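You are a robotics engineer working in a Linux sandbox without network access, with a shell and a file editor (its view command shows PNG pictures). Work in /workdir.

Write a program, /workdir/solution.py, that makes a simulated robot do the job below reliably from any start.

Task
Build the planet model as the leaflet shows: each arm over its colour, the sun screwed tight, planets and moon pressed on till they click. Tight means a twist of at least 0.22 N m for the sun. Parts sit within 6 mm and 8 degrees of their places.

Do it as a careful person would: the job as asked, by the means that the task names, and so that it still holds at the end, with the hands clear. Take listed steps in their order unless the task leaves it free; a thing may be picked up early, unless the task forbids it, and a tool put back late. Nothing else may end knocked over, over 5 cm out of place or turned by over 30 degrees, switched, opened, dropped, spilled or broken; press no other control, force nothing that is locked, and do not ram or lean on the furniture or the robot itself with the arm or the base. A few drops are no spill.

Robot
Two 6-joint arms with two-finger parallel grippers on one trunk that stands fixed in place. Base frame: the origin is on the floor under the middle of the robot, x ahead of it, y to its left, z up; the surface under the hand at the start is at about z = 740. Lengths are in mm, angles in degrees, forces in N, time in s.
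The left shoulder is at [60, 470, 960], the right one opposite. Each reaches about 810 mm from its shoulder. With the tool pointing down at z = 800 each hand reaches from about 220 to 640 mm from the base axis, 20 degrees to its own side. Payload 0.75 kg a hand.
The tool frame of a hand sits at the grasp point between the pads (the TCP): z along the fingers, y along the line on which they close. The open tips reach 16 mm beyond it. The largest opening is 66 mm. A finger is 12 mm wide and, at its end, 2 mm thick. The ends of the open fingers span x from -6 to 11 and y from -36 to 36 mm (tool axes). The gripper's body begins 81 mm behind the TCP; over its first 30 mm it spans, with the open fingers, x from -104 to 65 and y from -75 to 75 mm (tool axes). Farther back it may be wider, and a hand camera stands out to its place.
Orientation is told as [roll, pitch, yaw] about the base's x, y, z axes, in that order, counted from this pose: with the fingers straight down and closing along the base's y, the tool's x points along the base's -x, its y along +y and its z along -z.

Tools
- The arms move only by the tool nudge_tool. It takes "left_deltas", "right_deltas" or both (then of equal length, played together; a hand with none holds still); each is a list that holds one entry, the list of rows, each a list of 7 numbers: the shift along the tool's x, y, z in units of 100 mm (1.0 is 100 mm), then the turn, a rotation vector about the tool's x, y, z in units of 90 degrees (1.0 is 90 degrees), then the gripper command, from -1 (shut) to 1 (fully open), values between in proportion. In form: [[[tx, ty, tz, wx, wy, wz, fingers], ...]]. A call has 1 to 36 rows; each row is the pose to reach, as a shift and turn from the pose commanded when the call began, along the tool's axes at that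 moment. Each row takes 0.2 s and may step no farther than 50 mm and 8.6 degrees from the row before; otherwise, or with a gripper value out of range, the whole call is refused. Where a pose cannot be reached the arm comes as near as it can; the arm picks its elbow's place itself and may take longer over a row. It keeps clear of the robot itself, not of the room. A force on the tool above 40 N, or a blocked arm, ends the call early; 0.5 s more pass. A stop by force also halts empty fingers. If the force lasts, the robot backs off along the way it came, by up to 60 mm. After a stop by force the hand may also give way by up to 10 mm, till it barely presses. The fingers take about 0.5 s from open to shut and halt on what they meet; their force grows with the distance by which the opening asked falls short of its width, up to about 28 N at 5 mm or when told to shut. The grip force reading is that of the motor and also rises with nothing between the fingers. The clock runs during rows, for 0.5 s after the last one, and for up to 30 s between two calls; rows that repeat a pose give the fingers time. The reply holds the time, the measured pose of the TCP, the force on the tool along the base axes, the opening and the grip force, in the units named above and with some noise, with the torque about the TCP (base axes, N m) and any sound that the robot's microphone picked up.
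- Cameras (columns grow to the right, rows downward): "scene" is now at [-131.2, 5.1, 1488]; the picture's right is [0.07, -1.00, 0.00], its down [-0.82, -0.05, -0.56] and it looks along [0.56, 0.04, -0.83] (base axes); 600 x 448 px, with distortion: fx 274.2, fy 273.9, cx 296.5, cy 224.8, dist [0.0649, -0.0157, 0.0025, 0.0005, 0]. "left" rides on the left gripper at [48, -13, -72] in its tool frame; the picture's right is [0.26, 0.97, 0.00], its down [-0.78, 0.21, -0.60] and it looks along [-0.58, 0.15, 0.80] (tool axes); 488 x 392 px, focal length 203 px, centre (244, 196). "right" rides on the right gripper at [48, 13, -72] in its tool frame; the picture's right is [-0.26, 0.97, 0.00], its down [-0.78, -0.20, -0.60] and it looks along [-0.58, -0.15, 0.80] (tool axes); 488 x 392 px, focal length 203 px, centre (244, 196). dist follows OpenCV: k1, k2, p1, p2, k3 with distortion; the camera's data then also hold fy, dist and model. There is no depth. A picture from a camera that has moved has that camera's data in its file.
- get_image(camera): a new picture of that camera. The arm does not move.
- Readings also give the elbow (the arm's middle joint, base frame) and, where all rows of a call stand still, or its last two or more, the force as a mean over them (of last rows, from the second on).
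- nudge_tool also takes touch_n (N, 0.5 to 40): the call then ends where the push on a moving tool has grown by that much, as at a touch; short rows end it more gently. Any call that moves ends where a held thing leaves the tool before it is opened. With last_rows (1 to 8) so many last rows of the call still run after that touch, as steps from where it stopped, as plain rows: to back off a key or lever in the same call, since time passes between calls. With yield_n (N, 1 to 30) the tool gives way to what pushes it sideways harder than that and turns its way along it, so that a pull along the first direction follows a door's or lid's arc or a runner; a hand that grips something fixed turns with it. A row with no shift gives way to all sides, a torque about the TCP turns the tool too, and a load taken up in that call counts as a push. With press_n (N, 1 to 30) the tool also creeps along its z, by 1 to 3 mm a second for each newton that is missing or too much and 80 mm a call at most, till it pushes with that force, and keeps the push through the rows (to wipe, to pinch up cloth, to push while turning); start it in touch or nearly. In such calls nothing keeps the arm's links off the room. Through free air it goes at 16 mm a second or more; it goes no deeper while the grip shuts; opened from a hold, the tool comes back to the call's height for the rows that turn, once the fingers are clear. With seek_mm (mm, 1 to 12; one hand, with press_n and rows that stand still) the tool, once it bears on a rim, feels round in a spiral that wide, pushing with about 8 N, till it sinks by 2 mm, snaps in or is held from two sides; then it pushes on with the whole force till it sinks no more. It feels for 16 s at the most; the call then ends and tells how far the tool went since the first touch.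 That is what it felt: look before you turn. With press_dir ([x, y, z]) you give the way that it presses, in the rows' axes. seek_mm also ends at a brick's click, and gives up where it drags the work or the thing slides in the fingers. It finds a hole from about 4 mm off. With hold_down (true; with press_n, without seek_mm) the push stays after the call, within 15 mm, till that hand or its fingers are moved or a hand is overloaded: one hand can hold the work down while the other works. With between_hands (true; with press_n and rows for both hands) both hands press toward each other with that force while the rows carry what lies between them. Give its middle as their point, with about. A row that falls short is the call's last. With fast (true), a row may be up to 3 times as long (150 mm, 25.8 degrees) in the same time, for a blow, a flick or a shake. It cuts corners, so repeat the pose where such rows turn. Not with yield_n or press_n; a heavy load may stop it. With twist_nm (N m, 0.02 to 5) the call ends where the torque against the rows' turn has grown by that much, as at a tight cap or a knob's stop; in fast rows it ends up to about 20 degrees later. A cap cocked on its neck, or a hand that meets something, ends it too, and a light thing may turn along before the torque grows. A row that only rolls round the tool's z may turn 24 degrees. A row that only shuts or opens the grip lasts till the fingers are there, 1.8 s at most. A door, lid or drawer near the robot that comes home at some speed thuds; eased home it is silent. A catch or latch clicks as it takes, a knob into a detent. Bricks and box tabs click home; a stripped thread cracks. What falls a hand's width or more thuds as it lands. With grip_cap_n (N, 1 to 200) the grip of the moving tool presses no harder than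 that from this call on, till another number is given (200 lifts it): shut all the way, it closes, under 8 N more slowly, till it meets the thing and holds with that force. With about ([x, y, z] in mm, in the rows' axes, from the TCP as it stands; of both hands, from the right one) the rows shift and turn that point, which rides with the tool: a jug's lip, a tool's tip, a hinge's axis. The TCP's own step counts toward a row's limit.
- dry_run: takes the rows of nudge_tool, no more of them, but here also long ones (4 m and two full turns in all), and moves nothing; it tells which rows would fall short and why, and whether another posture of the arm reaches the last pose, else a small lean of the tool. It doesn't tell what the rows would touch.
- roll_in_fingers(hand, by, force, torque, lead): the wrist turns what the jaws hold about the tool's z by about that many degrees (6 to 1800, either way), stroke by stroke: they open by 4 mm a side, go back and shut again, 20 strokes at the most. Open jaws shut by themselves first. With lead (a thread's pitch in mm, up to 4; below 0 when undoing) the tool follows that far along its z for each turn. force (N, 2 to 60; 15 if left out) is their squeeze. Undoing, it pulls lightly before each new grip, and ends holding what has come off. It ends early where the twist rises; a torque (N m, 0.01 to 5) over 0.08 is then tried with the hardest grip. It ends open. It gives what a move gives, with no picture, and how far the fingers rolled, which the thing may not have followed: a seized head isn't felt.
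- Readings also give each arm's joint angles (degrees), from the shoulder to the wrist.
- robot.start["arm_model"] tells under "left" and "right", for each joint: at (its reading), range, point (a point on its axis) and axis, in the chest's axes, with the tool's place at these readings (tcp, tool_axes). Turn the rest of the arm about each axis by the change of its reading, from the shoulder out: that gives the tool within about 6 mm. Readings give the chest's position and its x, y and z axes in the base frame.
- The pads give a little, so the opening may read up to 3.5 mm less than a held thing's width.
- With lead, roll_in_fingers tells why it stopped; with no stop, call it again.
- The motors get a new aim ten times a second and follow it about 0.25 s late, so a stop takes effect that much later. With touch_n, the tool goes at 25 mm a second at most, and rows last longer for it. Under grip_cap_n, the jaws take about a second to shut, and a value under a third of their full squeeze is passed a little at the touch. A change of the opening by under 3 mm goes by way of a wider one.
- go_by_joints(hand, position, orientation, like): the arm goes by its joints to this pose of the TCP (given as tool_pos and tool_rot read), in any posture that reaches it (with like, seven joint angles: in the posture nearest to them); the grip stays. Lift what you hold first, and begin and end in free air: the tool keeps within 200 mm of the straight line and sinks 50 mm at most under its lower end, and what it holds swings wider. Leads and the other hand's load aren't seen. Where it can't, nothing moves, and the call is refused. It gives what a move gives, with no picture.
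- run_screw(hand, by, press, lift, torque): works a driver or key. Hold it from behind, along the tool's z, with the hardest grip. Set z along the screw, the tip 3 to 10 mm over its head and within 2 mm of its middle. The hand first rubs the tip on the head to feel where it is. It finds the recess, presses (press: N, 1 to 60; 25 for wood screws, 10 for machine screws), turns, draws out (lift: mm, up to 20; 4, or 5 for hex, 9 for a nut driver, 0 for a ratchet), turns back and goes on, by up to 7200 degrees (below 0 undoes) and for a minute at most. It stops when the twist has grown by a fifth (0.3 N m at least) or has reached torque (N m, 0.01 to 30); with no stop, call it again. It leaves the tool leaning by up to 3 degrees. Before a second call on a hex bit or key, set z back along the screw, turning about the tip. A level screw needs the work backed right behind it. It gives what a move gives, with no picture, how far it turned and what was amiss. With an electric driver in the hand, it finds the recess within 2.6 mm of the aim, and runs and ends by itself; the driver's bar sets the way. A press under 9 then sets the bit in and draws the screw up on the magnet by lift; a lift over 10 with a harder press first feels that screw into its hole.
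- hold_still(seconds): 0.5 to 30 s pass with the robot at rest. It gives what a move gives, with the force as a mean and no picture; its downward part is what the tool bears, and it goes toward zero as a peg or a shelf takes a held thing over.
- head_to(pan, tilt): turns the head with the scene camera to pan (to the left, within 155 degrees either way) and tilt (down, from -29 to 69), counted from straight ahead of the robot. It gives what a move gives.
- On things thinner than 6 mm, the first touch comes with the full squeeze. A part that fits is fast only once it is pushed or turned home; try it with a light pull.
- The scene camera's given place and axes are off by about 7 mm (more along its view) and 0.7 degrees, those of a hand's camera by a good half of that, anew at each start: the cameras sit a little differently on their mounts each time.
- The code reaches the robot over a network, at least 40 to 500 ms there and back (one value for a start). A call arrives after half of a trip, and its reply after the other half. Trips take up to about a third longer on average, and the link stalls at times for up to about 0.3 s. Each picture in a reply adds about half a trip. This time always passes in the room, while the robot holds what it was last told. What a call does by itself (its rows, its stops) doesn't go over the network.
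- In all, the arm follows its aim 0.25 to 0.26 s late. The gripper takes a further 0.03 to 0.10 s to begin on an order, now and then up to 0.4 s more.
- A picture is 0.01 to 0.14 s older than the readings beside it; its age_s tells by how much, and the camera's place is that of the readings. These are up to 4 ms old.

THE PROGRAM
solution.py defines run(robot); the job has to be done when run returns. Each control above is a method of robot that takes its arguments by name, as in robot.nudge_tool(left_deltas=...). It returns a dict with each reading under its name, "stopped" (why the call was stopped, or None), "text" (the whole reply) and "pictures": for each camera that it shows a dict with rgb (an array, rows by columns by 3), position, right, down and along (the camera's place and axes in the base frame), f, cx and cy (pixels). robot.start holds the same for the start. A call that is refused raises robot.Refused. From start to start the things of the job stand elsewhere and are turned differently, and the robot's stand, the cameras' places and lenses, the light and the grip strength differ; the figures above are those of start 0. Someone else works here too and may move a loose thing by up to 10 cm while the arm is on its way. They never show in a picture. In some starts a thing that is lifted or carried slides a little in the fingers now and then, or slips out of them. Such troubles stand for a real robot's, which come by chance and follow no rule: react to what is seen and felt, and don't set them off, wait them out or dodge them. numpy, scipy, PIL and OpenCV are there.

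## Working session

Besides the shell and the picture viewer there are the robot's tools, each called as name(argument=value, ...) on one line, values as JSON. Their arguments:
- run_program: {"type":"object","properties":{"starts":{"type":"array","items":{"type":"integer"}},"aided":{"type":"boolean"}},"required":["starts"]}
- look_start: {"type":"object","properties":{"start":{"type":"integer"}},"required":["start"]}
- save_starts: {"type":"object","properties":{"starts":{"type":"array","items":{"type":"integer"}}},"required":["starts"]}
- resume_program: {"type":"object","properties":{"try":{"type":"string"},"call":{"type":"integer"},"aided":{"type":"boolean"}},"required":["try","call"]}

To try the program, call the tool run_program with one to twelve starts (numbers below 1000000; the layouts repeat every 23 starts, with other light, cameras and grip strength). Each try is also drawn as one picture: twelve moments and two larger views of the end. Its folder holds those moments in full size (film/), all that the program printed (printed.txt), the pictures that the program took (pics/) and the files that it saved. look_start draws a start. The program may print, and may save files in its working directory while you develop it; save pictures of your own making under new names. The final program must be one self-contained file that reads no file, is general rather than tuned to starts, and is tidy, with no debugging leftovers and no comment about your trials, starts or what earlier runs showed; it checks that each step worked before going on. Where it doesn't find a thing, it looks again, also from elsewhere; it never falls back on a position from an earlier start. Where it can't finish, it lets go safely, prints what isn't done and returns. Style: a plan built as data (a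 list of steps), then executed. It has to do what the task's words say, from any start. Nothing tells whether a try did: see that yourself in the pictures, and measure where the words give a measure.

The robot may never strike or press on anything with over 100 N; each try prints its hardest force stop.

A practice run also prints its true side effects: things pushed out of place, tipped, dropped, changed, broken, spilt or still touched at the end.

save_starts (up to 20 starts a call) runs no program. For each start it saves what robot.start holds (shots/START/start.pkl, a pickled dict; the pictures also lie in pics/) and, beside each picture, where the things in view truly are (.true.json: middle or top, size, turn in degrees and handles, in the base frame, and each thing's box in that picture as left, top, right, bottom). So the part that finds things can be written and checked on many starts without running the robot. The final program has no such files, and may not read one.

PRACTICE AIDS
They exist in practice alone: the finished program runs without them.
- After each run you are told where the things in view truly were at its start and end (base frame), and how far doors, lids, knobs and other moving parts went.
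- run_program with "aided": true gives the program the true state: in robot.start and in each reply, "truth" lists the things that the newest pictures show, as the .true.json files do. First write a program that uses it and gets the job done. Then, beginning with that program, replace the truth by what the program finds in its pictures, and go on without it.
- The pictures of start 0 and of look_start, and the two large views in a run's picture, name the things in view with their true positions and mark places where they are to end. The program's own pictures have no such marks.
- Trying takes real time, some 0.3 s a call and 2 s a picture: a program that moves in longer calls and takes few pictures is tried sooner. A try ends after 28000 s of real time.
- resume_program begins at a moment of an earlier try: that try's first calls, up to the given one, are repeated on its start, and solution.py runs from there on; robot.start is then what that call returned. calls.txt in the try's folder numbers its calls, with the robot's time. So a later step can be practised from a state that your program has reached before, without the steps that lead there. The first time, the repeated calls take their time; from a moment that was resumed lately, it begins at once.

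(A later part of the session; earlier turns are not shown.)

```bash
cd /workdir; cat src/80_build.py
```

```text
# ------------------------------------------------------- handling the parts

STROKE, FREE_RUN = rad(120), rad(1400)      # half a stroke of the wrist; what the sun surely turns freely
THREAD, TIGHT = 5.5, .33                    # the sun's way down its thread; the torque to end with


class Builder(Workshop):
    """The steps of the job."""

    def __init__(self, robot):
        super().__init__(robot)
        self.site = None
        self.screwed = 0            # the angle by which the sun has been turned on its thread
        self.doubts = []

    def plan(self, part, targets, for_fitting):
        room = self.room(part)
        plans = []
        for tight in (False, True):
            plan = plan_transfer(self.arms, room, part, targets, for_fitting, tight)
            plans.append((plan[0] + 4 * tight, *plan[1:]))
            if plan[0] < 9:
                break
        return cheapest(plans)

    def reach_down(self, arm, goal, tolerance, fix=np.zeros(3)):
        """Dips to a free pose again and again, each time aiming off by what was amiss; returns by how much."""
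        for gain in (1, .7, .5, .4, .4, .4, .4):
            miss = arm.dip(goal + fix) + fix
            log('   dip', miss @ leaning(bearing(np.cross(goal.R[:, 1], EZ)), 0))
            if np.all(abs(miss @ leaning(bearing(np.cross(goal.R[:, 1], EZ)), 0)) < tolerance):
                return fix - .5 * miss
            fix = fix - gain * miss
        return fix

    def pick(self, part, targets, for_fitting):
        """Looks at a part from close by and takes it; returns the arm and the target for the part.

        Returns nothing if there is no hold that serves one of the targets.
        """
        for _ in range(5):
            self.find_missed()
            if not part.pose:
                self.search(part)
            if for_fitting and part.lying:
                return None
            cost, *plan = self.plan(part, targets, for_fitting)
            if cost > (14 if for_fitting else 99):
                return None
            (arm, hold, target), before = plan, part.pose
            log('plan', part.name, arm.side, round(cost, 1), deg(arm.inverse(before @ hold.tool)).round(), deg(arm.inverse(target @ hold.tool)).round(), 'lean', round(deg(np.arccos(-hold.tool.R[2, 2]))))
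            views = self.side_view(arm, part, before @ hold.tool)
            pose, merit = examine(part, before, views, self.ground, 1)
            if merit > .3 and norm(pose.p - before.p) < 9 and not self.missed - {part}:
                arm.opening = hold.opening
                self.travel(arm, arm.inverse(before @ hold.tool + EZ * 60), hold=0)
                arm.follow([arm.inverse(before @ hold.tool + EZ * 25)], hold=2, step=15)
                pose, merit = examine(part, pose, views + [self.review(arm.view())], self.ground, 1.5)
            log('  seen', pose.p - before.p, deg([pose.yaw, pose.tilt]), round(merit, 2), truth_gap(self, part, pose))
            if merit < (.28 if norm(pose.p - before.p) < 3 else GOOD_FIT):
                self.missed.add(part)
                continue
            part.pose = pose
            self.missed.discard(part)
            if self.missed or norm(pose.p - before.p) > 8 or norm(turn_vector(pose.R @ before.R.T)) > .25:
                continue
            self.reach_down(arm, pose @ hold.tool, (2, .6, 1.5) if part.kind == 'planet' else (1.5, 1.5, 1.5))
            arm.load, arm.held = part, arm.tool.inverse() @ pose
            arm.grip(0)
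            log('  grip', arm.width, arm.held.p, (arm.tool.inverse() @ pose).p)
            if 2 * part.radius - 4.5 < arm.width < hold.width + 2:
                arm.held = arm.tool.inverse() @ pose
                arm.held.p[1] = 0
                arm.glide(arm.tool + EZ * 14, 4)
                arm.glide(arm.tool + EZ * 36, hold=2)
                self.check_hold(arm, 4 if part.lying else .6)
                return arm, target
            self.let_go(arm)
        raise Trouble(f'the {part.name} could not be picked up')

    def check_hold(self, arm, doubt=.6):
        """Sees where the part sits in the fingers; returns the picture."""
        view, part = arm.view(), arm.load
        if arm.width < 2 * part.radius - 6:
            raise Trouble(f'the {part.name} slipped out of the fingers')
        seen, merit = fit_held(part, arm.held, view, doubt)
        log('  held', seen.p - arm.held.p, deg(turn_vector(seen.R @ arm.held.R.T)), round(merit, 2), truth_held(self, arm, seen))
        keep(view, part, seen, arm.held)
        if merit > .3:
            arm.held = seen
        return view

    def let_go(self, arm, rise=50, relax=True):
        if relax:
            arm.relax()
        arm.load = None
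        arm.grip(arm.width + 9)
        arm.glide(arm.tool + EZ * 12, 4)
        arm.glide(arm.tool + EZ * (rise - 12), hold=2)

    # ---- making room

    def free_spots(self, part, arm):
        """Some (cost, pose) on the bare table where a part can be put down and picked up again."""
        room, spots = self.room(part), {}
        for p in table_grid(270, 520, -520, 521, 25).reshape(-1, 3):
            reach = norm((p - arm.base.p)[:2])
            for yaw in range(0, 360, 30 if part.kind == 'arm' else 360) if 360 < reach < 570 else ():
                pose = Pose(p + EZ * part.foot, rot_z(rad(yaw) + bearing(p - arm.base.p)))
                balls = part.placed_balls(pose)
                about = (balls[::2, None, :3] + rim(part.radius + 16, 0, 8)).reshape(-1, 3)
                if room.floor(about).max() == TABLE and about[:, 0].min() > 240:
                    gap = room.ball_gaps(balls)[1]
                    if gap > 22 and not self.keep_out(balls + [0, 0, 0, 12]):
                        cost = 60 / gap + abs(reach - 470) / 60 + norm(p - part.pose.p) / 250
                        spots.setdefault((yaw, 0 if part.kind == 'arm' else reach // 50), []).append((cost, pose))
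        spots = [cheapest(alike) for alike in spots.values()]
        if part.foot and part.lying:
            spots += [(cost + 14, Pose(pose.p + EZ * (part.rests[0][1] - part.foot), part.pose.R))
                      for cost, pose in spots]
        return spots

    def set_aside(self, part):
        """Puts a part down on a free spot within easy reach."""
        spots = {arm: self.free_spots(part, arm) for arm in self.arms}
        picked = self.pick(part, spots.get, False)
        if not picked:
            raise Trouble(f'the {part.name} is out of reach')
        self.put_down(*picked)

    def put_down(self, arm, target):
        self.travel(arm, arm.inverse(target @ arm.held.inverse() + EZ * 50))
        self.check_hold(arm)
        goal = target @ arm.held.inverse()
        arm.glide(goal + EZ * 22)
        self.reach_down(arm, goal + EZ * 8, (6, 6, 9))
        arm.sink(arm.tool.p[2] - goal.p[2] + 1.5, 1)
        log('  down', arm.tool.p - goal.p, arm.force)
        arm.load.pose = arm.tool @ arm.held
        self.let_go(arm)

    def in_the_way(self, balls, start, end):
        """Whether balls lie in the dial's way from start to end, or where the model will stand."""
        path = np.linspace(start[:2], end[:2], 20)
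        model = [(*end[:2], 120)] + [(*end[:2] + r * rot_z(self.dial.yaw + k * np.pi / 3)[:2, 0], 35)
                                     for k, name in enumerate(ARROWS)
                                     for r in np.linspace(60, self.parts[name + ' arm'].pins[-1][0], 4)]
        discs = np.vstack([np.c_[path, np.full(20, 112)], model])
        return (cdist(balls[:, :2], discs[:, :2]) - balls[:, 3:] - discs[:, 2]).min() < 0

    def keep_out(self, balls):
        return self.in_the_way(balls, self.dial.p, self.site)

    def choose_site(self):
        """The place in reach of both hands from above to which the dial slides with least ado."""
        floor, options = self.ground.under(self.clutter), []
        nearest = DECK[0][:, 0].max() + 22 - min(
            np.cos(self.dial.yaw + k * np.pi / 3) * self.parts[name + ' arm'].pins[-1][0]
            for k, name in enumerate(ARROWS))
        for site in table_grid(325, 380, -60, 61, 10, self.dial.p[2]).reshape(-1, 3):
            left, right = (norm((site - arm.base.p)[:2]) for arm in self.arms)
            swept = np.linspace(self.dial.p, site, 20)[2:, None] + rim(108, 0, 40)
            blocking = sum(self.in_the_way(part.placed_balls(), self.dial.p, site)
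                           for part in self.parts.values() if part.pose)
            options.append((blocking + 20 * (floor(swept) > TABLE).mean() + max(nearest - site[0], 0) / 2
                            + max(left - 560, 0) / 20
                            + max(right - 550, 0) / 10 + norm(site - self.dial.p) / 500, site))
        self.site = cheapest(options)[1]
        log('site', self.site, cheapest(options)[0])

    def clear_the_way(self):
        self.choose_site()
        for _ in range(10):
            self.find_missed()
            blocking = [p for p in self.parts.values() if p.pose and self.keep_out(p.placed_balls())]
            if not blocking:
                return
            self.set_aside(min(blocking, key=lambda part: part.pose.p[0]))
        raise Trouble("parts still lie in the dial's way")

    def check_dial(self, view):
        """Brings the dial's pose up to date from a view of it; tells whether that was clear."""
        dial, count = fit_dial(view, self.dial, True)
        if count < 30:
            dial, _ = spot_dial(view, self.dial.p, 130, self.dial.yaw + rad(np.arange(-40, 41, 5)))
            dial, count = fit_dial(view, dial, True)
        log('  dial', count, dial.p - self.dial.p, deg(wrap(dial.yaw - self.dial.yaw)).round(2))
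        if count >= 30:
            change = dial @ self.dial.inverse()
            for part in self.parts.values():
                if part.fitted:
                    part.pose = change @ part.pose
            self.dial = dial
        return count >= 30

    def slide_dial(self):
        """Draws the dial by its post to the site."""
        for _ in range(5):
            way = self.site - self.dial.p
            if norm(way) < 12:
                break
            room, options = self.room(self.dial), []
            for arm, flat, lean, height in product(self.arms, rad(np.arange(30, 360, 60)), rad(np.arange(0, 66, 7.5)), (35, 55)):
                hold = hold_at(EZ * height, flat, lean, 12, 10, 26, 0).tool
                costs = [effort(arm, room, self.dial @ hold + way * s, 36, (0, 40, 80)) for s in np.linspace(0, 1, 11)]
                count = int(np.cumprod(np.array(costs) < 12).sum())
                if count > 1:
                    options.append((np.mean(costs[:count]) + lean - 3 * count, arm, hold, (count - 1) / 10))
            if not options:
                raise Trouble('the dial is out of reach')
            _, arm, hold, share = cheapest(options)
            log('slide', arm.side, share, deg(arm.inverse(self.dial @ hold)).round(), deg(arm.inverse(self.dial @ hold + way * share)).round())
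            before = self.dial.p
            self.check_dial(self.look(arm, arm.inverse(self.dial @ hold + EZ * 85)))
            if norm(self.dial.p - before) > 10:
                continue
            arm.opening = 36
            arm.glide(self.dial @ hold + EZ * 15)
            self.reach_down(arm, self.dial @ hold, (3, 1.5, 5))
            arm.grip(0)
            start = arm.tool
            if 6 < arm.width < 13:
                arm.glide(start + way * share, 9, force=9 * unit(way))
            self.dial = self.dial + (arm.tool.p - start.p) * [1, 1, 0]
            log('  slid', arm.width, arm.tool.p - start.p - way * share, arm.force)
            arm.relax()
            arm.grip(36)
            arm.glide(arm.tool + EZ * 85, hold=2)
            self.check_dial(arm.view())
        self.dial_places.append(self.dial)
        for arm in sorted(self.arms, key=lambda arm: arm is not self.working):
            self.sight_dial(arm, 7, (135, 180))
        self.recalibrate()

    # ---- fitting

    def fetch(self, part, target):
        """Picks a part up so that it can be fitted at target, if need be by way of a free spot."""
        for _ in range(6):
            picked = self.pick(part, lambda arm: [(0, target)], True)
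            if picked:
                return picked
            self.set_aside(part)
        raise Trouble(f'no hold serves to fit the {part.name}')

    def hover(self, arm, place, height):
        """Brings the held part over a place on the dial; returns a picture from there."""
        self.travel(arm, arm.inverse(self.dial @ place @ arm.held.inverse() + EZ * height))
        view = self.check_hold(arm)
        self.check_dial(view)
        return view

    def feel_in(self, arm, place, entry, probe, catch):
        """Pecks until the held part slips on; place is its pose when it is home.

        A part that misses stops entry above its place.  A peck goes probe deeper than that,
        and the part is on when it sinks by more than catch.
        """
        grid = table_grid(-5, 5.1, -5, 5.1, .25, 0)
        belief, arm.snapped = np.exp(-(norm(grid, axis=2) / 1.4) ** 2 / 2), False
        fix = self.reach_down(arm, place @ arm.held.inverse() + EZ * (entry + 10), (9, 9, 9))
        for _ in range(10):
            aim = grid.reshape(-1, 3)[cv2.GaussianBlur(belief, (0, 0), 3.5).argmax()]
            top = place @ arm.held.inverse() + aim + EZ * entry
            fix = self.reach_down(arm, top + EZ * 4, (.7, .7, 1.5), fix)
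            arm.lower(top.p[2] - probe, 3.5)
            for least in (-3, 1, catch):
                if not arm.snapped and least < top.p[2] - arm.tool.p[2] < probe - 1:
                    arm.sink(0, 3)
                    log('     push', arm.tool.p - top.p, arm.force, arm.snapped)
            log('   peck', aim[:2], arm.tool.p - top.p, arm.force, arm.snapped, truth_held(self, arm, arm.held))
            if arm.snapped or top.p[2] - arm.tool.p[2] > catch:
                return
            belief *= 1 - .85 * np.exp(-(norm(grid - aim, axis=2) / 1.2) ** 4)
            arm.glide(top + EZ * 14, 6, hold=2)
            self.check_hold(arm)
        raise Trouble(f'the {arm.load.name} does not go on')

    def inspect(self, arm, part):
        """Makes sure by sight that a part sits in its place; if not, it counts as lost."""
        spread = {'arm': [.5, .5, 4, .3, .3, 2], 'collar': [.5, .5, 4, 0, 0, 0],
                  'ring': [1, 1, 3, 6, 6, 0]}.get(part.kind, [2, 2, 1, 0, 0, 0])
        for swing in (None, -40, 0, 40):
            if swing is None:
                views = [arm.view()]
            else:
                options = self.vantages(arm, part.pose.p, (90, 140, 200), (20, 35, 5, 50), (swing,))
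                views = [self.look(arm, q) for q in options[:1]]
            pose, merit = refit(part, part.pose, views, spread)
            log('  after', pose.p - part.pose.p, deg(turn_vector(pose.R @ part.pose.R.T)), round(merit, 2), truth_gap(self, part))
            if merit > .35 and norm(pose.p - part.pose.p) < 5:
                return pose
        part.fitted = False
        self.missed.add(part)
        raise Trouble(f'the {part.name} is not in its place')

    def thread_on(self, name, level, colour=None):
        """Slides an arm or the collar down the post, to its level in the stack."""
        part, turned = self.parts[name], ARROWS.index(colour) * np.pi / 3 if colour else 0
        if part.fitted:
            self.inspect(self.working, part)
            return
        arm, target = self.fetch(part, self.dial @ Pose(EZ * (FLANGE_TOP + HUB_HEIGHT * level), rot_z(turned)))
        place = self.dial.inverse() @ target
        entry = POST_TOP - place.p[2]
        self.hover(arm, place, entry + 40)
        self.feel_in(arm, self.dial @ place, entry, min(entry, 7), 3.5)
        seat = self.dial @ place @ arm.held.inverse()
        seat = seat + (arm.tool.p - seat.p) * [1, 1, 0]
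        for push in (4, 9, 15):
            arm.glide(seat - EZ, 5, force=-EZ * push, hold=1)
            log('  seat', arm.tool.p - seat.p, arm.force, arm.width)
            if arm.tool.p[2] - seat.p[2] < 4:
                part.pose, part.fitted = self.dial @ place, True
                self.let_go(arm, entry + 45)
                self.inspect(arm, part)
                return
            arm.glide(arm.tool + EZ * 5, 3)
        raise Trouble(f'the {name} jams on the post')

    def upright(self, arm):
        """The tool's rotation over the post at the start of a stroke."""
        return leaning(bearing(self.dial.p - arm.base.p), 0) @ rot_z(-STROKE)

    def start_thread(self, part):
        """Sets the sun on the post's thread and keeps hold of it."""
        arm, _ = self.fetch(part, self.dial + EZ * (SUN_SEAT + part.foot))
        place = self.dial.inverse() @ Pose(self.dial.p + EZ * (SUN_SEAT + part.foot),
                                           rot_z((Pose(R=self.upright(arm)) @ arm.held).yaw))
        self.hover(arm, place, 45)
        self.feel_in(arm, self.dial @ place, STUD_TOP - SUN_SEAT, 6, 2.2)
        part.pose, part.fitted, self.screwed = self.dial @ place, True, 0

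    def stroke(self, arm, idles):
        """Turns the gripped sun by one stroke of the wrist; returns the torque beyond the idle one.

        Near the end of the thread it goes in steps, which grow shorter as it binds.
        """
        arm.send([arm.bearing_down(8)])
        start = angle = arm.q[5]
        torque = 0
        while angle < STROKE - rad(2) and torque < TIGHT:
            free = self.screwed < FREE_RUN or not idles
            angle = min(angle + rad(5 if torque > .1 else 360 if free else 18), STROKE)
            arm.roll_to(angle)
            if free:
                idles.append(arm.twist)
            torque = arm.twist - np.median(idles)
            log('     twist', round(deg(angle)), torque)
        self.screwed += angle - start
        return torque

    def screw_on(self, name):
        """Sets the sun on the post's thread and turns it, stroke by stroke, until it is tight."""
        part, idles, fix = self.parts[name], [], np.zeros(3)
        if not part.fitted:
            self.start_thread(part)
        arm = self.working
        for _ in range(16):
            goal = Pose(part.pose.p + EZ * (TIP - 9 + max(THREAD - self.screwed / (2 * np.pi), 0)), self.upright(arm))
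            if not arm.load:
                arm.opening = 62
                if norm(arm.tool.p - goal.p) > 20:
                    self.travel(arm, arm.inverse(goal + EZ * 50))
                arm.follow([arm.inverse(goal + EZ * 15)])
                fix = self.reach_down(arm, goal, (1.5, 1.5, 3), fix)
                arm.grip(0)
                arm.load, arm.held = part, arm.tool.inverse() @ part.pose
            if abs(arm.width - 2 * part.radius) > 5:
                break
            torque = self.stroke(arm, idles)
            log('  stroke', round(deg(self.screwed)), arm.twist, arm.tool.p - part.pose.p, arm.width, truth_gap(self, part))
            if torque >= TIGHT:
                self.let_go(arm, 70)
                self.inspect(arm, part)
                return
            arm.relax()
            arm.load = None
            arm.grip(62)
        self.let_go(arm, 70)
        self.inspect(arm, part)
        raise Trouble('the sun does not get tight')

    def set_on_pin(self, part, carrier, x, height):
        """Sets a planet on its pin, bears down on it and lets go; tells whether it has snapped on."""
        arm, target = self.fetch(part, carrier.pose @ Pose([x, 0, height - STUD + part.foot]))
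        place = self.dial.inverse() @ target
        views = [self.hover(arm, place, 60), self.hover(arm, place, 32)]
        top, clear = find_pin(views, carrier.pose([x, 0, height - .4]), 3 + x / 30)
        log('  pin', (top - carrier.pose([x, 0, height - .4])) @ carrier.pose.R, clear, truth_pin(self, carrier, x, top))
        place = self.dial @ place
        if clear > .2:
            place = Pose(top + EZ * (part.foot - STUD), place.R)
        self.feel_in(arm, place, STUD, STUD + 3, 3.8)
        part.pose, part.fitted = place, True
        self.let_go(arm, relax=False)
        part.pose = self.inspect(arm, part)
        return arm.snapped

    def press_home(self, part, push):
        """Presses with the shut fingertips on a planet that stands on its pin; tells whether it snaps."""
        room, options = self.room(part), []
        for arm, lean, spin in product(self.arms, rad(np.arange(0, 46, 7.5)), SPINS):
            tool = spin @ hold_at(EZ * part.radius, 0, lean, 0, 0, 0, 0, PAD_MIDDLE + 4 * bool(lean)).tool
            options.append((effort(arm, room, tool + part.pose.p, 0) + 4 * lean + (arm is not self.working), arm, tool))
        _, arm, tool = cheapest(options)
        arm.opening, arm.snapped = 0, False
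        self.travel(arm, arm.inverse(tool + part.pose.p + EZ * 45))
        touch = tool + self.inspect(arm, part).p
        arm.glide(touch + EZ * 22)
        self.reach_down(arm, touch + EZ * 7, (.8, .8, 2), self.reach_down(arm, touch + EZ * 12, (9, 9, 9)))
        arm.lower(touch.p[2] - 4, 3)
        for _ in range(push // 3):
            if not arm.snapped:
                arm.sink(0, 3)
                log('   press', arm.tool.p - touch.p, arm.force, arm.snapped, truth_gap(self, part))
        arm.glide(arm.tool + EZ * 12, 4)
        arm.glide(arm.tool + EZ * 36, hold=2)
        part.pose = self.inspect(arm, part)
        return arm.snapped

    def press_on(self, name, colour, pin=0):
        part, carrier = self.parts[name], self.parts[colour + ' arm']
        snapped = not part.fitted and self.set_on_pin(part, carrier, *carrier.pins[pin])
        if not (snapped or any(self.press_home(part, push) for push in (9, 12, 18))):
            self.doubts.append(f'the {name} is pressed onto its pin, but no click was heard')

    def lay_on(self, name, planet):
        """Lowers the ring over its planet, onto the ledge."""
        part, planet = self.parts[name], self.parts[planet]
        if part.fitted:
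            self.inspect(self.working, part)
            return
        arm, target = self.fetch(part, Pose(planet.pose.p))
        place = self.dial.inverse() @ target
        views = [self.hover(arm, place, 70), self.hover(arm, place, 40)]
        pose, merit = refit(planet, planet.pose, views, [3, 3, .5, 0, 0, 0])
        log('  planet', pose.p - planet.pose.p, merit, truth_gap(self, planet, pose))
        if merit > .3:
            planet.pose = pose
        place = Pose(planet.pose.p, (self.dial @ place).R)
        seat = place @ arm.held.inverse()
        self.reach_down(arm, seat + EZ * 14, (.7, .7, 2), self.reach_down(arm, seat + EZ * 22, (9, 9, 9)))
        arm.lower(seat.p[2] + .5, 2.5)
        log('  ring', arm.tool.p - seat.p, arm.force, truth_held(self, arm, arm.held))
        part.pose, part.fitted = place, True
        self.let_go(arm, 70, relax=False)
        self.inspect(arm, part)

    # ---- when something goes wrong

    def recover(self):
        """Puts down what the working hand still holds and takes the hand clear."""
        arm = self.working
        if arm is None:
            return
        part = arm.load
        if part and not part.fitted and arm.width > 2 * part.radius - 6:
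            arm.glide(arm.tool + EZ * 100, 8, hold=2)
            self.check_hold(arm)
            part.pose = arm.tool @ arm.held
            hold = Hold(arm.held.inverse(), arm.width, arm.width)
            self.put_down(arm, best_target(arm, self.room(part), part, hold, self.free_spots(part, arm))[1])
            return
        if part and not part.fitted:
            part.pose = Pose([*arm.tool.p[:2], TABLE + part.foot])
            self.missed.add(part)
        self.let_go(arm)
```

```bash
cd /workdir; for s in 70 72; do echo "=== $s"; grep -v "   dip\|CHECK\|twist\|lower\|^.*found " runs/031_start$s/log.txt | cut -c1-220 | tail -60; done
```

```text
=== 70
 169 calibrated 18 [0.2 0.3 0.3 0.1 0.1 0.1] [582.3 -19.9 760.5] -89.86
 205 site [345.  -10.  760.5] 1.47
 207 plan blue arm right 2.8 [ 58.  38.  93.  -1.  48. -75.] [ 44.  35. 100.  -0.  45.  30.] lean 0
 226   seen [-0.3  0.  -0.3] [-15.8   0. ] 0.88 [err [ 0.4 -1.   0.6] tilt 0]
 232   grip 21.0 [ 3.   0.3 19.1] [ 3.1  0.1 18.9]
 238   held [ 0.2 -0.4  0. ] [ 0.  -0.1  0.4] 0.73 [err [-0.9 -1.  -0.2] tilt 1] mine 1
 245   held [-0.2  0.2 -0. ] [0.1 0.3 0.1] 0.81 [err [ 0.6 -0.9  0.5] tilt 0] mine 0
 255   down [ 0.7 -0.3  0.2] [ 0.3 -0.6 14.5]
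 261 slide right 1.0 [ 50.  64.  39. -44.  52.  70.] [ 73.  41.  86. -58.  53. 110.]
 265   dial 29 [-0.3 -0.4  0. ] 0.04
 279   slid 10.0 [-1.7  0.7  0.3] [ 8.6  5.1 -1.5]
 287   dial 30 [-0.2 -0.5  0. ] 0.7
 412 calibrated 32 [0.2 0.3 0.3 0.1 0.1 0.1] [343.1 -10.  760.6] -89.61
 412 plan yellow arm left 2.5 [-18.  35. 100.  -2.  38.  13.] [-59.  48.  69.  -0.  56.   0.] lean 8
 423   seen [-0.5 -0.8  0.4] [-0.3  0. ] 0.85 [err [-1.5  0.4 -1. ] tilt 0]
 429   grip 21.5 [ 4.3  0.7 20.5] [ 4.3  0.4 20. ]
 435   held [-0.2  0.  -0.1] [-0.   0.2 -0.1] 0.75 [err [-2.   1.   1.5] tilt 1] mine 1
 443   held [ 0.2 -0.1  0. ] [-0.   0.1  0. ] 0.71 [err [ 0.7  0.4 -0.6] tilt 0] mine 0
 443   dial 130 [0.1 0.3 0. ] 0.01
 462    peck [0. 0.] [-0.7 -0.  -7.3] [ 0.2 -2.3  2.1] False [err [ 1.4 -0.7  0.7] tilt 2] mine 2
 468   seat [0.2 0.  1.7] [-0.5  0.1  9. ] 21.5
 476   after [-0.   0.   0.1] [-0.  -0.   0.2] 0.53 [err [-2.9  0.3  7.5] tilt 3]
 476 plan orange arm left 2.5 [-30.  31. 110.  -0.  40.  52.] [-59.  52.  57.  -0.  71. -59.] lean 0
 484   seen [ 0.4  0.3 -0.8] [67.9  0. ] 0.92 [err [-1.5 -0.2  0.1] tilt 0]
 490   grip 21.3 [ 3.   0.6 19.7] [ 2.9  0.5 19.1]
 496   held [0.2 0.1 0.1] [-0.1 -0.1  0.1] 0.8 [err [-1.7  0.7  0.2] tilt 0] mine 0
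 503   held [-0.  -0.1 -0. ] [-0.2 -0.   0.1] 0.83 [err [-0.8 -0.2  0.9] tilt 1] mine 1
 503   dial 97 [-0.3 -0.2  0. ] -0.06
 520    peck [0. 0.] [-0.4  0.1 -9. ] [ 1.3 -3.3  2.2] False [err [ 1.  -0.5  2.9] tilt 1] mine 1
 525   seat [-0.   0.2 -0.5] [-0.4 -0.8 12.1] 21.3
 535   after [0.1 0.3 1.8] [-0.  -0.   0.5] 0.72 [err [ 1.9 -0.8  5.5] tilt 3]
 535 plan red arm left 2.4 [-49.  37.  96.  -0.  47. -10.] [-59.  51.  56.  -0.  72. -59.] lean 0
 543   seen [ 0.3  0.9 -0.9] [-10.3   0. ] 0.91 [err [-0.3  0.1  1. ] tilt 0]
 547   grip 21.3 [ 2.4 -0.8 19.3] [ 2.8 -0.7 19. ]
 552   held [ 0.3 -0.1  0.2] [-0.  -0.7  0.2] 0.67 [err [-0.6 -0.   1. ] tilt 0] mine 1
 559   held [ 0.  -0.1  0. ] [-0.1 -0.2 -0. ] 0.73 [err [-1.1 -0.3  1.4] tilt 1] mine 0
 559   dial 107 [ 0.2 -0.1  0. ] 0.05
 585    peck [0. 0.] [-1.3 -0.  -7.8] [ 2.3 -3.3  1.9] False [err [-1.2  0.3  1.1] tilt 1] mine 1
 590   seat [0.3 0.  0.2] [-1.2  2.2  9.3] 21.3
 600   after [-0.   0.1  0.5] [-0.   0.   0.1] 0.61 [err [-1.3 -1.8  3.5] tilt 3]
 600 plan blue arm right 2.5 [ 44.  34. 100.   1.  44. -29.] [58. 46. 63. -0. 71. -2.] lean 0
 613   seen [-0.1 -0.9  0.2] [-137.8    1. ] 0.9 [err [-0.1 -0.3  0.4] tilt 0]
 619   grip 21.0 [ 3.3 -0.8 20.6] [ 3.7 -0.4 20.3]
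 625   held [-0.   0.1  0. ] [-0.1 -0.1  0.2] 0.79 [err [-0.3  0.   1.3] tilt 0] mine 1
 631   held [-0.1  0.   0. ] [ 0.  -1.  -0.2] 0.74 [err [-0.8 -1.   0.4] tilt 1] mine 1
 631   dial 85 [-0.4 -0.5  0. ] 0.06
 655    peck [0. 0.] [ 0.2 -0.3 -8.3] [1.  2.3 2.7] False [err [-1.5  0.3  0.7] tilt 2] mine 1
 660   seat [-0.1  0.3 -0.2] [ 0.7  2.6 15.5] 21.0
 669   after [-0.1  0.2  0.4] [ 0.  -0.  -0.1] 0.66 [err [1.1 0.5 4.5] tilt 3]
 669 TROUBLE the green arm is out of reach call 255
 675 TROUBLE the green arm is out of reach call 259
 682 TROUBLE the green arm is out of reach call 263
 688 TROUBLE the green arm is out of reach call 267
 697 real 697 {'nudge_tool': 561, 'head_to': 2, 'get_image': 86} calls 272
=== 72
1660   dial 0 [-30. -72.  -0.] 35.0
1660   pin [-0.6 -1.1  0. ] 0.48 [yaw 0.1]
1707    peck [0. 0.] [ 1.  -0.7 -8.8] [ 1.9  4.5 -2.1] True [err [ 0.3  0.2 -1.7] tilt 3] mine 3
1712   after [-0.3 -0.1 -0.3] [0. 0. 0.] 0.72 [err [-0.4 -0.4  0.1] tilt 0]
1713 plan grey planet right 9.1 [  -5.   48.   85.   49.   52. -113.] [ 13.  40. 104. -56.  53. -42.] lean 42
1723   seen [0.1 0.4 1.6] [-97.4  78.8] 0.63 [err [ 0.7 -3.  -0.3] tilt 78]
1733   grip 13.3 [ 2.9  0.  13.6] [ 2.8  0.5 13.3]
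1739   held [-1.6  0.  -0.8] [ 0.   0.  -0.1] 0.52 [err [-0.5 -2.7  0.1] tilt 82] mine 80
1745   held [0. 0. 0.] [ 0. -0. -0.] 0.52 [err [ 1.2 -1.3 -0. ] tilt 10] mine 1
1755   down [ 1.9  2.8 -0.1] [-6.3  1.   7.9]
1760 plan grey planet right 1.4 [ -4.  34. 103.  -8.  39.  54.] [60. 26. 84. -0. 62.  6.] lean 8
1773   seen [0.4 1.8 0.5] [-81.8   0.9] 0.64 [err [ 1.1 -0.4  0.7] tilt 0]
1778   grip 13.2 [ 3.  -0.7 12. ] [ 3.1 -0.5 11.5]
1783   held [-0.3  0.1 -0.1] [ 0.1 -0.3 -0. ] 0.59 [err [1.2 0.2 0.7] tilt 3] mine 3
1791   held [ 0.1 -0.   0.1] [ 0.1 -0.9  0. ] 0.57 [err [ 0.3 -0.5 -0.8] tilt 0] mine 1
1791   dial 63 [-0.5 -0.8  0. ] -0.08
1794   held [ 0.3 -0.4  0.1] [ 0.1  0.6 -0. ] 0.5 [err [ 0.6  0.3 -0.3] tilt 0] mine 0
1794   dial 57 [-0.2  0.   0. ] 0.09
1794   pin [-0.  -1.7  0.2] 0.31 [yaw 0.0]
1828    peck [0. 0.] [ 0.9 -0.8 -7.8] [1.3 0.  9.3] True [err [ 1.2 -0.6  0. ] tilt 1] mine 1
1836   after [ 0.1 -0.2  0. ] [0. 0. 0.] 0.38 [err [ 0.4 -0.   0.9] tilt 0]
1836 plan white moon right 1.5 [ 15.  49.  71.  16.  54. -69.] [52. 49. 45.  1. 71. -2.] lean 15
1845   seen [-1.  -1.3  0.8] [0. 0.] 0.63 [err [1.2 0.8 0.2] tilt 0]
1853   grip 11.1 [ 2.6 -0.2 11. ] [ 2.4 -0.3 10.8]
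1860   held [ 0.1 -0.   0.1] [ 0.  0. -0.] 0.55 [err [ 1.1  0.6 -0.2] tilt 1] mine 1
1866   held [0.2 0.1 0.1] [ 0.1 -0.3 -0. ] 0.59 [err [ 0.5  1.  -1. ] tilt 0] mine 0
1866   dial 0 [ 0. -0. -0.] 5.0
1870   held [ 0.1 -0.   0. ] [ 0.  -0.5 -0. ] 0.59 [err [ 0.4  0.4 -0.5] tilt 1] mine 0
1870   dial 0 [ 0. -0. -0.] 10.0
1870   pin [ 0.5 -1.   0.2] 0.58 [yaw -0.4]
1903    peck [0. 0.] [ 0.7 -0.6 -8.1] [6.  8.8 2.2] True [err [ 0.8  1.  -1.2] tilt 2] mine 2
1913   after [-0.5 -0.2 -0.1] [0. 0. 0.] 0.61 [err [ 0.3  0.3 -0.1] tilt 0]
1913 plan blue planet right 1.2 [ 22.  55.  61.   8.  52. -27.] [56. 46. 52. -8. 71. 34.] lean 15
1922   seen [-0.7 -0.5  2.7] [0. 0.] 0.75 [err [ 1.3  1.  -0.6] tilt 0]
1931   grip 18.8 [3.  0.5 8.3] [2.6 0.4 7.7]
1936   held [-0.1 -0.  -0. ] [-0.   0.1  0. ] 0.66 [err [ 1.4  0.9 -0.6] tilt 1] mine 1
1943   held [0. 0. 0.] [ 0.  -0.1  0. ] 0.66 [err [ 1.4  0.9 -1.4] tilt 0] mine 0
1943   dial 0 [ 0. -0. -0.] 0.0
1946   held [-0. -0.  0.] [ 0.   0.1 -0. ] 0.66 [err [ 0.8  0.6 -0.6] tilt 0] mine 0
1946   dial 0 [ 0. -0. -0.] 0.0
1946   pin [-0.6 -0.4  0. ] 0.45 [yaw -0.6]
1972    peck [0. 0.] [ 1.2 -1.2 -8. ] [ 5.5  8.9 -0.1] True [err [ 1.5  0.7 -1.4] tilt 2] mine 2
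1979   after [ 0.2  0.1 -0.3] [0. 0. 0.] 0.74 [err [ 0.4  0.6 -0.4] tilt 0]
1980 plan yellow planet right 1.2 [ 50.  27. 117. -24.  37.  99.] [ 73.  50.  44.   4.  72. -11.] lean 15
1989   seen [ 0.1 -0.8 -0.1] [0. 0.] 0.86 [err [ 1.8 -0.1 -1.1] tilt 0]
1995   grip 38.6 [ 2.1 -0.4  8.7] [ 1.5 -0.   8.2]
2000   held [-0.1 -0.1 -0. ] [ 0.   0.1 -0. ] 0.72 [err [ 2.1 -0.3 -1.3] tilt 1] mine 0
2010   held [0.2 0.2 0.1] [ 0.1 -0.2 -0. ] 0.77 [err [ 0.8  1.5 -1.4] tilt 1] mine 0
2010   dial 0 [ 0. -0. -0.] 0.0
2013   held [-0.  0. -0.] [ 0.1 -0.2 -0. ] 0.78 [err [ 0.8  1.6 -1.3] tilt 1] mine 0
2013   dial 16 [-0.1  1.4 -0. ] -0.15
2013   pin [-0.2 -0.   0. ] 0.56 [yaw 0.1]
2038    peck [0. 0.] [ 0.8  0.4 -8.4] [ 3.1 11.9  1.7] True [err [ 0.3  1.  -1.3] tilt 1] mine 2
2047   after [-0.1  0.3  0. ] [0. 0. 0.] 0.79 [err [0.7 0.4 0.1] tilt 0]
2047 TROUBLE the orange planet is out of reach call 660
2053 TROUBLE the orange planet is out of reach call 664
2061 TROUBLE the orange planet is out of reach call 668
2068 TROUBLE the orange planet is out of reach call 672
2074 TROUBLE the right arm stopped early (out of reach) call 676
2091 real 2091 {'nudge_tool': 1906, 'head_to': 2, 'get_image': 151} calls 686
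```

```bash
cd /workdir; cat dev/log.py dev/tr.py dev/rec.py dev/t_r.py; cat rp.py; cat sim.py; cat build.sh
```

```text
import pickle, time
np.set_printoptions(precision=1, suppress=True, linewidth=250)
TRUTH = {}; T0 = [time.time()]; LOGF = [None]
def log(*a): print(f'{time.time() - T0[0]:4.0f}', *[np.round(x, 2) if isinstance(x, float) else x for x in a], file=LOGF[0], flush=True)
def heard(arm):
    import re
    t = ' '.join(l for l in arm.heard.split('\n') if re.search('sound|click|thud|crack|heard|left the|microphone', l)); arm.heard = ''; return t[:200]
def keep(*a): pass
def truth_gap(shop, part, pose=None):
    pose = pose or part.pose; t = TRUTH.get(part.name); d = TRUTH.get('star dial')
    if not t or not d: return ''
    tp = true_pose(part, t); td = Pose([*d['centre'][:2], 760.5], rot_z(rad(d['yaw'])))
    e = (pose.p - shop.dial.p) - (tp.p - td.p)
    return f'[err {e} tilt {t["tilt"]}]'
def truth_now(shop, arm, part):
    if not TRUTH: return ''
    TRUTH.pop(part.name, 0); arm.robot.get_image(camera=arm.side); t = TRUTH.get(part.name); d = TRUTH.get('star dial')
    if not t or not d: return f'[dial {d and d["centre"]} {d and d["yaw"]}]'
    td = Pose([*d['centre'][:2], 760.5], rot_z(rad(d['yaw']))); r = td.inverse() @ true_pose(part, t)
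    return f'[true {r.p} yaw {deg(r.yaw):.0f} tilt {t["tilt"]} dial {d["centre"]} {d["yaw"]} {d["tilt"]}]'
def truth_held(shop, arm, held):
    t = TRUTH.get(arm.load.name)
    return truth_gap(shop, arm.load, arm.tool @ held) + f' mine {deg((arm.tool @ held).tilt):.0f}' if t else ''
def truth_pin(shop, carrier, x, top):
    t = TRUTH.get(carrier.name); d = TRUTH.get('star dial')
    return f'[yaw {deg(wrap(rad(t["yaw"]) - bearing(top - shop.dial.p))):.1f}]' if t and d else ''
def flat(o, seen):
    if isinstance(o, (Pose, Part, Floor, View, Linkage)):
        if id(o) not in seen:
            seen[id(o)] = 0
            d = {k: flat(v, seen) for k, v in vars(o).items() if k not in ('robot', 'reply', 'free', 'grid')}
            return ('OBJ', type(o).__name__, id(o), d)
        return ('REF', id(o))
    if isinstance(o, set): return ('SET', [flat(x, seen) for x in o])
    if isinstance(o, (list, tuple)): return type(o)(flat(x, seen) for x in o)
    if isinstance(o, dict): return {k: flat(v, seen) for k, v in o.items()}
    return o
def unflat(o, seen):
    if isinstance(o, tuple) and len(o) and isinstance(o[0], str) and o[0] == 'SET': return {unflat(x, seen) for x in o[1]}
    if isinstance(o, tuple) and len(o) and isinstance(o[0], str) and o[0] == 'REF': return seen[o[1]]
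    if isinstance(o, tuple) and len(o) and isinstance(o[0], str) and o[0] == 'OBJ':
        c = globals()[o[1]]; x = seen[o[2]] = Floor() if c is Floor else c.__new__(c)
        vars(x).update({k: unflat(v, seen) for k, v in o[3].items()}); return x
    if isinstance(o, (list, tuple)): return type(o)(unflat(x, seen) for x in o)
    if isinstance(o, dict): return {k: unflat(v, seen) for k, v in o.items()}
    return o
def checkpoint(b, name):
    if LOGF[0]:
        log('CHECKPOINT', name, 'call', b.robot.n)
        pickle.dump(flat({k: [] if k in ('views', 'sightings') else v for k, v in vars(b).items() if k != 'robot'}, {}), open(f'ck_{b.robot.n}.pkl', 'wb'))
def restore(robot, path):
    b = Builder.__new__(Builder); vars(b).update(unflat(pickle.load(open(path, 'rb')), {})); b.robot = robot
    for arm in b.arms: arm.robot = robot; arm.reply = robot.start if robot else None
    for k, v in dict(missed=set(), doubts=[], screwed=0).items(): vars(b).setdefault(k, v)
    for arm in b.arms: vars(arm).setdefault('load', None)
    fresh = make_parts()
    for n, p in b.parts.items(): vars(p).update({k: v for k, v in vars(fresh[n]).items() if k not in ('pose', 'fitted')})
    return b

def true_pose(part, t):
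    c = np.array(t['centre'], float); yaw = rad(t['yaw']); lo, hi = t['foot_top_z']
    if part.kind == 'arm':
        d = rot_z(yaw)[:, 0]; return Pose([*(c - (t['size'][0] / 2 - 11) * d)[:2], lo], rot_z(yaw))
    if part.kind in ('collar', 'ring'): return Pose([*c[:2], lo], rot_z(yaw))
    return Pose(c + EZ * (part.foot - t['size'][2] / 2) * np.cos(rad(t['tilt'])), rot_z(yaw))


def _pack(r):
    r = dict(r)
    if r.get('pictures'):
        r['pictures'] = {k: dict(v, rgb=cv2.imencode('.png', np.asarray(v['rgb']))[1].tobytes()) for k, v in r['pictures'].items()}
    return r
class Recorder:
    def __init__(s, robot):
        s.robot = robot; s.start = robot.start; s.Refused = robot.Refused; s.f = open('rec.pkl', 'wb'); s.n = 0; s.last = robot.start
        pickle.dump(('start', {}, _pack(robot.start)), s.f); s.t = {}
    def __getattr__(s, name):
        def call(**kw):
            t = time.time()
            try: r = getattr(s.robot, name)(**kw)
            except s.Refused as e:
                pickle.dump((name, kw, str(e)), s.f); raise
            TRUTH.update({t['name']: t for t in r.get('truth') or []}); s.n += 1; s.last = r; s.t[name] = s.t.get(name, 0) + time.time() - t
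            pickle.dump((name, kw, _pack(r)), s.f); s.f.flush()
            return r
        return call
_run = run
def run(robot):
    r = Recorder(robot); t = T0[0] = time.time(); LOGF[0] = open('log.txt', 'w')
    try: _run(r)
    except Exception as e:
        import traceback; traceback.print_exc(file=LOGF[0]); print('EXC', repr(e))
    finally: log('real', round(time.time() - t), {k: round(v) for k, v in r.t.items()}, 'calls', r.n)

_plan = run
def run(robot):
    b = restore(robot, '/workdir/runs/023_start25/ck_70.pkl')
    for a in b.arms: a.lost = True
    robot.head_to(pan=0, tilt=55)
    _plan(robot, b, 11)
# replays a run through the current code, collecting what keep() is given
from ds import *
import io,contextlib
def replay_run(run,stop=None,quiet=True):
    kept=[];m.keep=lambda *a:kept.append(a)
    R=Replay(run,stop)
    class W:
        start=R.start;Refused=R.Refused
        def __getattr__(s,n):
            def call(**kw):
                r=getattr(R,n)(**kw);m.TRUTH.update({t['name']:t for t in r.get('truth') or []});return r
            return call
    with contextlib.redirect_stdout(io.StringIO()) if quiet else contextlib.nullcontext():
        try: m.run(W())
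        except (End,Trouble) as e: print('ended',repr(e),R.n)
    return kept
def drawn(v,part,poses,scale=1):
    im=v.raw[...,::-1].copy();im=cv2.resize(im,None,fx=scale,fy=scale,interpolation=cv2.INTER_CUBIC)
    for pose,c in zip(poses,((255,255,0),(255,0,255))):
        o=outline(v,part,pose)
        for u in v.project(pose(o[0])) if len(o[0]) else []: cv2.circle(im,tuple((((u+.5)*scale-.5)*8).astype(int).tolist()),7,c,-1,cv2.LINE_AA,3)
    return im
def from_ck(run,ck):
    "builder restored at a checkpoint, and the later calls' views"
    b=restore(None,glob.glob(f'/workdir/runs/{run}*/ck_{ck}.pkl')[0]);L=load(run);V={};arms={a.side:a for a in b.arms};T={}
    for i,(n,kw,r) in enumerate(L):
        if isinstance(r,str): continue
        T={**T,**things(r)}
        if n!='get_image':
            for a in b.arms: a.reply=r
        elif kw['camera']!='scene' and i>ck:
            a=arms[kw['camera']];pic=r['pictures'][a.side];V[i]=View(pic,a);V[i].T=T
    return b,V,L
# runs the plan on an ideal stand-in with perfect sight, to test the planning
import sys,time,pickle,json,glob,io,contextlib;sys.path[:0]=['/tmp','dev'];import m;from m import *;from fake import Fake
m.Arm.lead=lambda s,q:np.zeros((2,6))
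m.examine=lambda part,guess,*a:(guess,.9);m.refit=lambda part,pose,*a:(pose,.9);m.fit_held=lambda part,held,*a:(held,.9)
m.find_pin=lambda v,top,r:(top,.5);m.Builder.check_dial=lambda s,v:True;m.Workshop.review=lambda s,v:v
m.Workshop.sight_dial=lambda *a:None;m.Workshop.recalibrate=lambda s:None
class Ideal(Fake):
    n=0
    def rep(s):
        r=Fake.rep(s)
        for a in s.b.arms:
            p=a.load;w=max(a.opening,(2*max(p.radius,*(x[:,0].max() for x in p.solids[1:])) if p and p.kind=='planet' else 2*p.radius if p else 50.6 if s.b.parts['sun'].fitted and norm(a.tool.p-s.b.parts['sun'].pose.p)<16 else 10 if norm((a.tool.p-s.b.dial.p)[:2])<20 else 0))
            r[a.side+'_gripper_width']=w;r[a.side+'_torque']=[0,0,.5*(s.b.screwed>rad(1700))]
            if p and p.kind=='planet' and s.rng.random()<.15: r['heard']='snap'
            if not p and a.opening==0 and a is s.b.working and s.rng.random()<.2: r['heard']='snap'
        return r
m.Arm.give=lambda s,q,f:0
def setup(run,seed=0,lie=0.):
    d=glob.glob(f'runs/*start{run}')[-1] if isinstance(run,int) else 'runs/'+run;ck=min(glob.glob(d+'/ck_*.pkl'),key=lambda f:int(f.split('_')[-1][:-4]))
    R=Ideal(m,0);b=restore(R,ck);R.b=b;rng=R.rng=np.random.default_rng(seed+100*int(d.split('start')[1]));b.arms=[Arm(R,s) for s in SHOULDER];b.working=None
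    for n,p in b.parts.items():
        if p.kind=='planet' and (p.lying and seed or rng.random()<lie and b.ground(p.pose.p)==740):
            tilt,h=p.rests[0];p.pose=Pose([*p.pose.p[:2],b.ground(p.pose.p)+h],rot_z(rng.uniform(0,7))@rot_y(tilt))
    for a in b.arms: a.follow([PARKED[a.side]]);a.view()
    return R,b
if __name__=='__main__':
    for layout in eval(sys.argv[1]):
      for seed in eval(sys.argv[2]):
        R,b=setup(layout,seed,float(sys.argv[3]));out=io.StringIO();t=time.time();m.LOGF[0]=None;m.checkpoint=lambda *a:None
        lying={n:(p.pose.p.round().tolist(),round(deg(p.pose.yaw))) for n,p in b.parts.items() if p.lying}
        with contextlib.redirect_stdout(out): m.run(R,b,1)
        L=out.getvalue().split('\n');open(f'v/sim_{layout}_{seed}.txt','w').write(out.getvalue())
        print(layout,seed,f'{time.time()-t:.0f}s robot {R.t:.0f}s picks',sum(' plan ' in l for l in L),'maxcost',max(float(re.search(r'(left|right) (\S+)',l)[2]) for l in L if ' plan ' in l),lying,sorted({l[:70] for l in L if l.startswith('While')}),L[-2][:60],flush=True)
#!/bin/bash
cd /workdir
cat src/[1-9]*.py dev/tr.py dev/log.py "$@" > /tmp/m.py
cat src/[1-9]*.py dev/tr.py dev/log.py "$@" dev/rec.py > solution.py
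```

```bash
cd /workdir; for s in 79 80; do echo "=== $s"; grep -v "   dip\|CHECK\|twist\|lower\|^.*found \|stroke" runs/031_start$s/log.txt | cut -c1-200 | tail -42; done
```

```text
=== 79
1610   held [-0.  0. -0.] [ 0.1 -0.  -0. ] 0.54 [err [-0.3 -0.4 -0.5] tilt 1] mine 0
1610   dial 0 [-86.  -74.   -0.1] 15.0
1610   pin [ 0.2 -1.2  0.2] 0.37 [yaw 0.6]
1641    peck [0. 0.] [ 0.6 -0.5 -7.7] [2.9 5.5 4.8] True [err [ 0.7 -0.3  0.1] tilt 1] mine 2
1648   after [-0.1 -0.4 -0.1] [0. 0. 0.] 0.57 [err [ 0.3 -0.   0.9] tilt 0]
1648 plan white moon right 4.4 [  18.   42.   96.   58.   38. -108.] [ 32.  66.  48.  16. 108.  22.] lean 45
1657   seen [ 0.   2.2 -1.6] [-104.5   81.8] 0.36 [err [-2.1 -3.7  0.1] tilt 82]
1661   grip 11.1 [ 3.8 -0.6 12.3] [ 4.1  0.3 12.4]
1666   held [ 3.1 -1.2  1.3] [ 0.1 -0.7  0.1] 0.28 [err [-1.6 -5.  -2.9] tilt 81] mine 82
1675   held [ 5.3 -0.4 -4.7] [  0.  -10.5   0. ] 0.39 [err [-1.3 -0.4 13.1] tilt 162] mine 10
1679 TROUBLE the right arm stopped early (out of reach) call 562
1685   held [-0.1  0.  -0.1] [0. 0. 0.] 0.43 [err [-1.3 -1.1 13.2] tilt 154] mine 17
1711 TROUBLE the right arm stopped early (out of reach) call 571
1716   held [ 0.2 -0.1  0.1] [ 0.  -0.3  0. ] 0.43 [err [-2.7 -1.6 13.5] tilt 173] mine 3
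1748 TROUBLE the right arm stopped early (out of reach) call 581
1753   held [0.  0.1 0. ] [ 0.  -0.2  0. ] 0.43 [err [-3.2 -2.2 13.5] tilt 174] mine 3
1786 TROUBLE the right arm stopped early (out of reach) call 591
1790   held [0.1 0.1 0. ] [ 0.  -0.3 -0. ] 0.41 [err [-3.1 -2.5 13. ] tilt 174] mine 3
1825 TROUBLE the right arm stopped early (out of reach) call 601
1825 plan white moon right 1.3 [ 37.   4. 113.   3.  46. -13.] [ 64.  11. 109.   5.  46. -21.] lean 15
1853   seen [0. 0. 0.] [33.1  2.8] -0.3 [err [-53.1  20.5 -59.3] tilt 101]
1977   held [0.3 0.1 0.1] [ 0.  -0.1  0. ] 0.43 [err [-3.5 -5.7  9.4] tilt 121] mine 54
1987 TROUBLE the right arm stopped early (out of reach) call 659
1992   held [ 0.2 -0.   0.1] [ 0.  -0.1  0. ] 0.4 [err [-3.7 -3.2 13.5] tilt 175] mine 7
2021 TROUBLE the right arm stopped early (out of reach) call 669
2026   held [0.1 0.1 0.1] [ 0.  -0.1  0. ] 0.43 [err [-2.8 -1.9 13.1] tilt 175] mine 3
2061 TROUBLE the right arm stopped early (out of reach) call 679
2065   held [ 0.1 -0.   0. ] [0.  0.1 0. ] 0.43 [err [-2.9 -2.4 13.6] tilt 175] mine 3
2094 TROUBLE the right arm stopped early (out of reach) call 689
2094 plan white moon right 1.3 [ 39.   4. 113.  -2.  45.   7.] [ 64.  11. 109.   5.  46. -21.] lean 15
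2117   seen [0. 0. 0.] [33.2  3. ] -0.3 [err [-33.9  13.6 -76.6] tilt 101]
2243   held [0.2 0.2 0.1] [-0.  -0.1 -0. ] 0.45 [err [-3.8 -5.   9.5] tilt 121] mine 54
2256 TROUBLE the right arm stopped early (out of reach) call 747
2262   held [0.3 0.1 0.1] [-0.   0.3 -0. ] 0.44 [err [-3.6 -2.6 13.6] tilt 175] mine 8
2299 TROUBLE the right arm stopped early (out of reach) call 757
2306   held [ 0.  -0.1  0. ] [0.  0.1 0. ] 0.39 [err [-3.  -2.5 14.1] tilt 175] mine 3
2321 TROUBLE the right arm stopped early (stopped in row 1 (right hand): the held thing left the tool; the commanded pose is now the measured one) call 763
2339 missed white moon [err [980.9 519.4 748. ] tilt 83]
2341 missed white moon [err [980.9 519.4 748. ] tilt 83]
2344 missed white moon [err [980.9 519.4 748. ] tilt 83]
2347 missed white moon [err [980.9 519.4 748. ] tilt 83]
2429 real 2429 {'nudge_tool': 2157, 'head_to': 2, 'get_image': 215} calls 823
=== 80
1495   dial 67 [0.3 0.2 0. ] -0.0
1495   pin [ 0.1 -1.7  0.2] 0.3 [yaw 0.5]
1511    peck [0. 0.] [ 0.4  0.3 -8.2] [1.8 2.6 1.2] True [err [-0.6  0.5 -0.9] tilt 1] mine 1
1517   after [0.1 0.2 0. ] [0. 0. 0.] 0.69 [err [-0.9  0.1  0.4] tilt 0]
1517 plan grey planet right 1.6 [ 29.  49.  71.  17.  54. -70.] [ 60.  43.  56.   9.  69. -37.] lean 15
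1525   seen [ 0.  -0.3 -0.4] [0. 0.] 0.69 [err [-1.3 -0.2  0.6] tilt 0]
1530   grip 13.1 [ 2.5  0.1 10.2] [2.6 0.6 9.9]
1536   held [0.3 0.2 0.3] [ 0.  -1.3 -0. ] 0.66 [err [-0.6 -0.8  0. ] tilt 0] mine 1
1544   held [0.  0.1 0.1] [ 0. -1. -0.] 0.62 [err [-0.4  0.6  0.4] tilt 2] mine 1
1544   dial 0 [118.  106.   -0.2] 5.0
1546   held [ 0. -0.  0.] [ 0.  -0.6 -0. ] 0.62 [err [-1.  -0.1 -0.2] tilt 2] mine 1
1546   dial 0 [-104.   -62.    -0.2] -5.0
1547   pin [-0.2 -0.8  0. ] 0.34 [yaw -0.1]
1574    peck [0. 0.] [ 0.4 -0.  -7.1] [ 5.7  9.8 -1.6] True [err [-0.3 -0.2  0.5] tilt 1] mine 1
1580   after [ 0.1  0.2 -0.1] [0. 0. 0.] 0.57 [err [-0.5 -0.4  0.6] tilt 0]
1580 plan white moon right 4.2 [ 35.  66.  47. -32.  26.  43.] [ 84.  32.  86. -42.  83. 123.] lean 45
1589   seen [0.3 0.1 0.3] [0. 0.] 0.49 [err [-1.2 -0.4  0.2] tilt 0]
1598   grip 11.0 [ 2.2 -0.5 11.7] [ 3.6 -0.4 11.4]
1604   held [-0.5  0.4 -0.2] [-0.  -0.2  0. ] 0.59 [err [-1.8  0.1 -0.5] tilt 1] mine 0
1613   held [-0.  -0.1 -0. ] [ 0.  -0.2 -0. ] 0.57 [err [-1.2  1.2  0.4] tilt 1] mine 1
1614   dial 0 [-130.   -72.    -0.2] -5.0
1616   held [0. 0. 0.] [ 0.  -0.1 -0. ] 0.65 [err [-0.6  1.5  0.3] tilt 1] mine 1
1616   dial 0 [24.  22.  -0.2] -25.0
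1616   pin [-0.5 -1.   0. ] 0.47 [yaw -0.5]
1634      push [ 4.6 -2.3 -1.5] [ 0.  -0.4 11.3] False
1640      push [ 5.4 -2.9 -2.2] [ 2.   1.3 14.2] False
1640    peck [0. 0.] [ 5.4 -2.9 -2.2] [ 2.   1.3 14.2] False [err [-0.6  0.5 -0.4] tilt 11] mine 1
1645   held [-0.1 -0.2 -0.1] [ 0.   0.3 -0. ] 0.59 [err [-0.3  0.6 -0.1] tilt 11] mine 1
1675      push [ 2.4 -1.2 -7.5] [-2.6  5.6 14.4] False
1680      push [ 2.2 -1.6 -7.6] [-0.1  0.9 14.4] False
1684      push [ 2.1 -1.6 -7.6] [-0.2  2.9 16.9] False
1684    peck [-1.  0.] [ 2.1 -1.6 -7.6] [-0.2  2.9 16.9] False [err [0.  0.9 0.1] tilt 11] mine 1
1696   after [-1.1  0.2 -0.2] [0. 0. 0.] 0.18 [err [ 19.9  25.4 145. ] tilt 82]
1700   after [-1.   0.  -0.1] [0. 0. 0.] 0.34 [err [ 19.9  25.4 145. ] tilt 82]
1704   after [-0.8 -0.6 -0.1] [0. 0. 0.] 0.22 [err [ 19.9  25.4 145. ] tilt 82]
1707   after [-0.4 -0.6 -0. ] [0. 0. 0.] 0.24 [err [ 19.9  25.4 145. ] tilt 82]
1707 TROUBLE the white moon is not in its place call 600
1726 missed white moon [err [ 19.9  25.4 145. ] tilt 82]
1727 TROUBLE the white moon is out of reach call 616
1732 TROUBLE the white moon is out of reach call 620
1738 TROUBLE the white moon is out of reach call 624
1744 real 1744 {'nudge_tool': 1590, 'head_to': 2, 'get_image': 120} calls 629
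```

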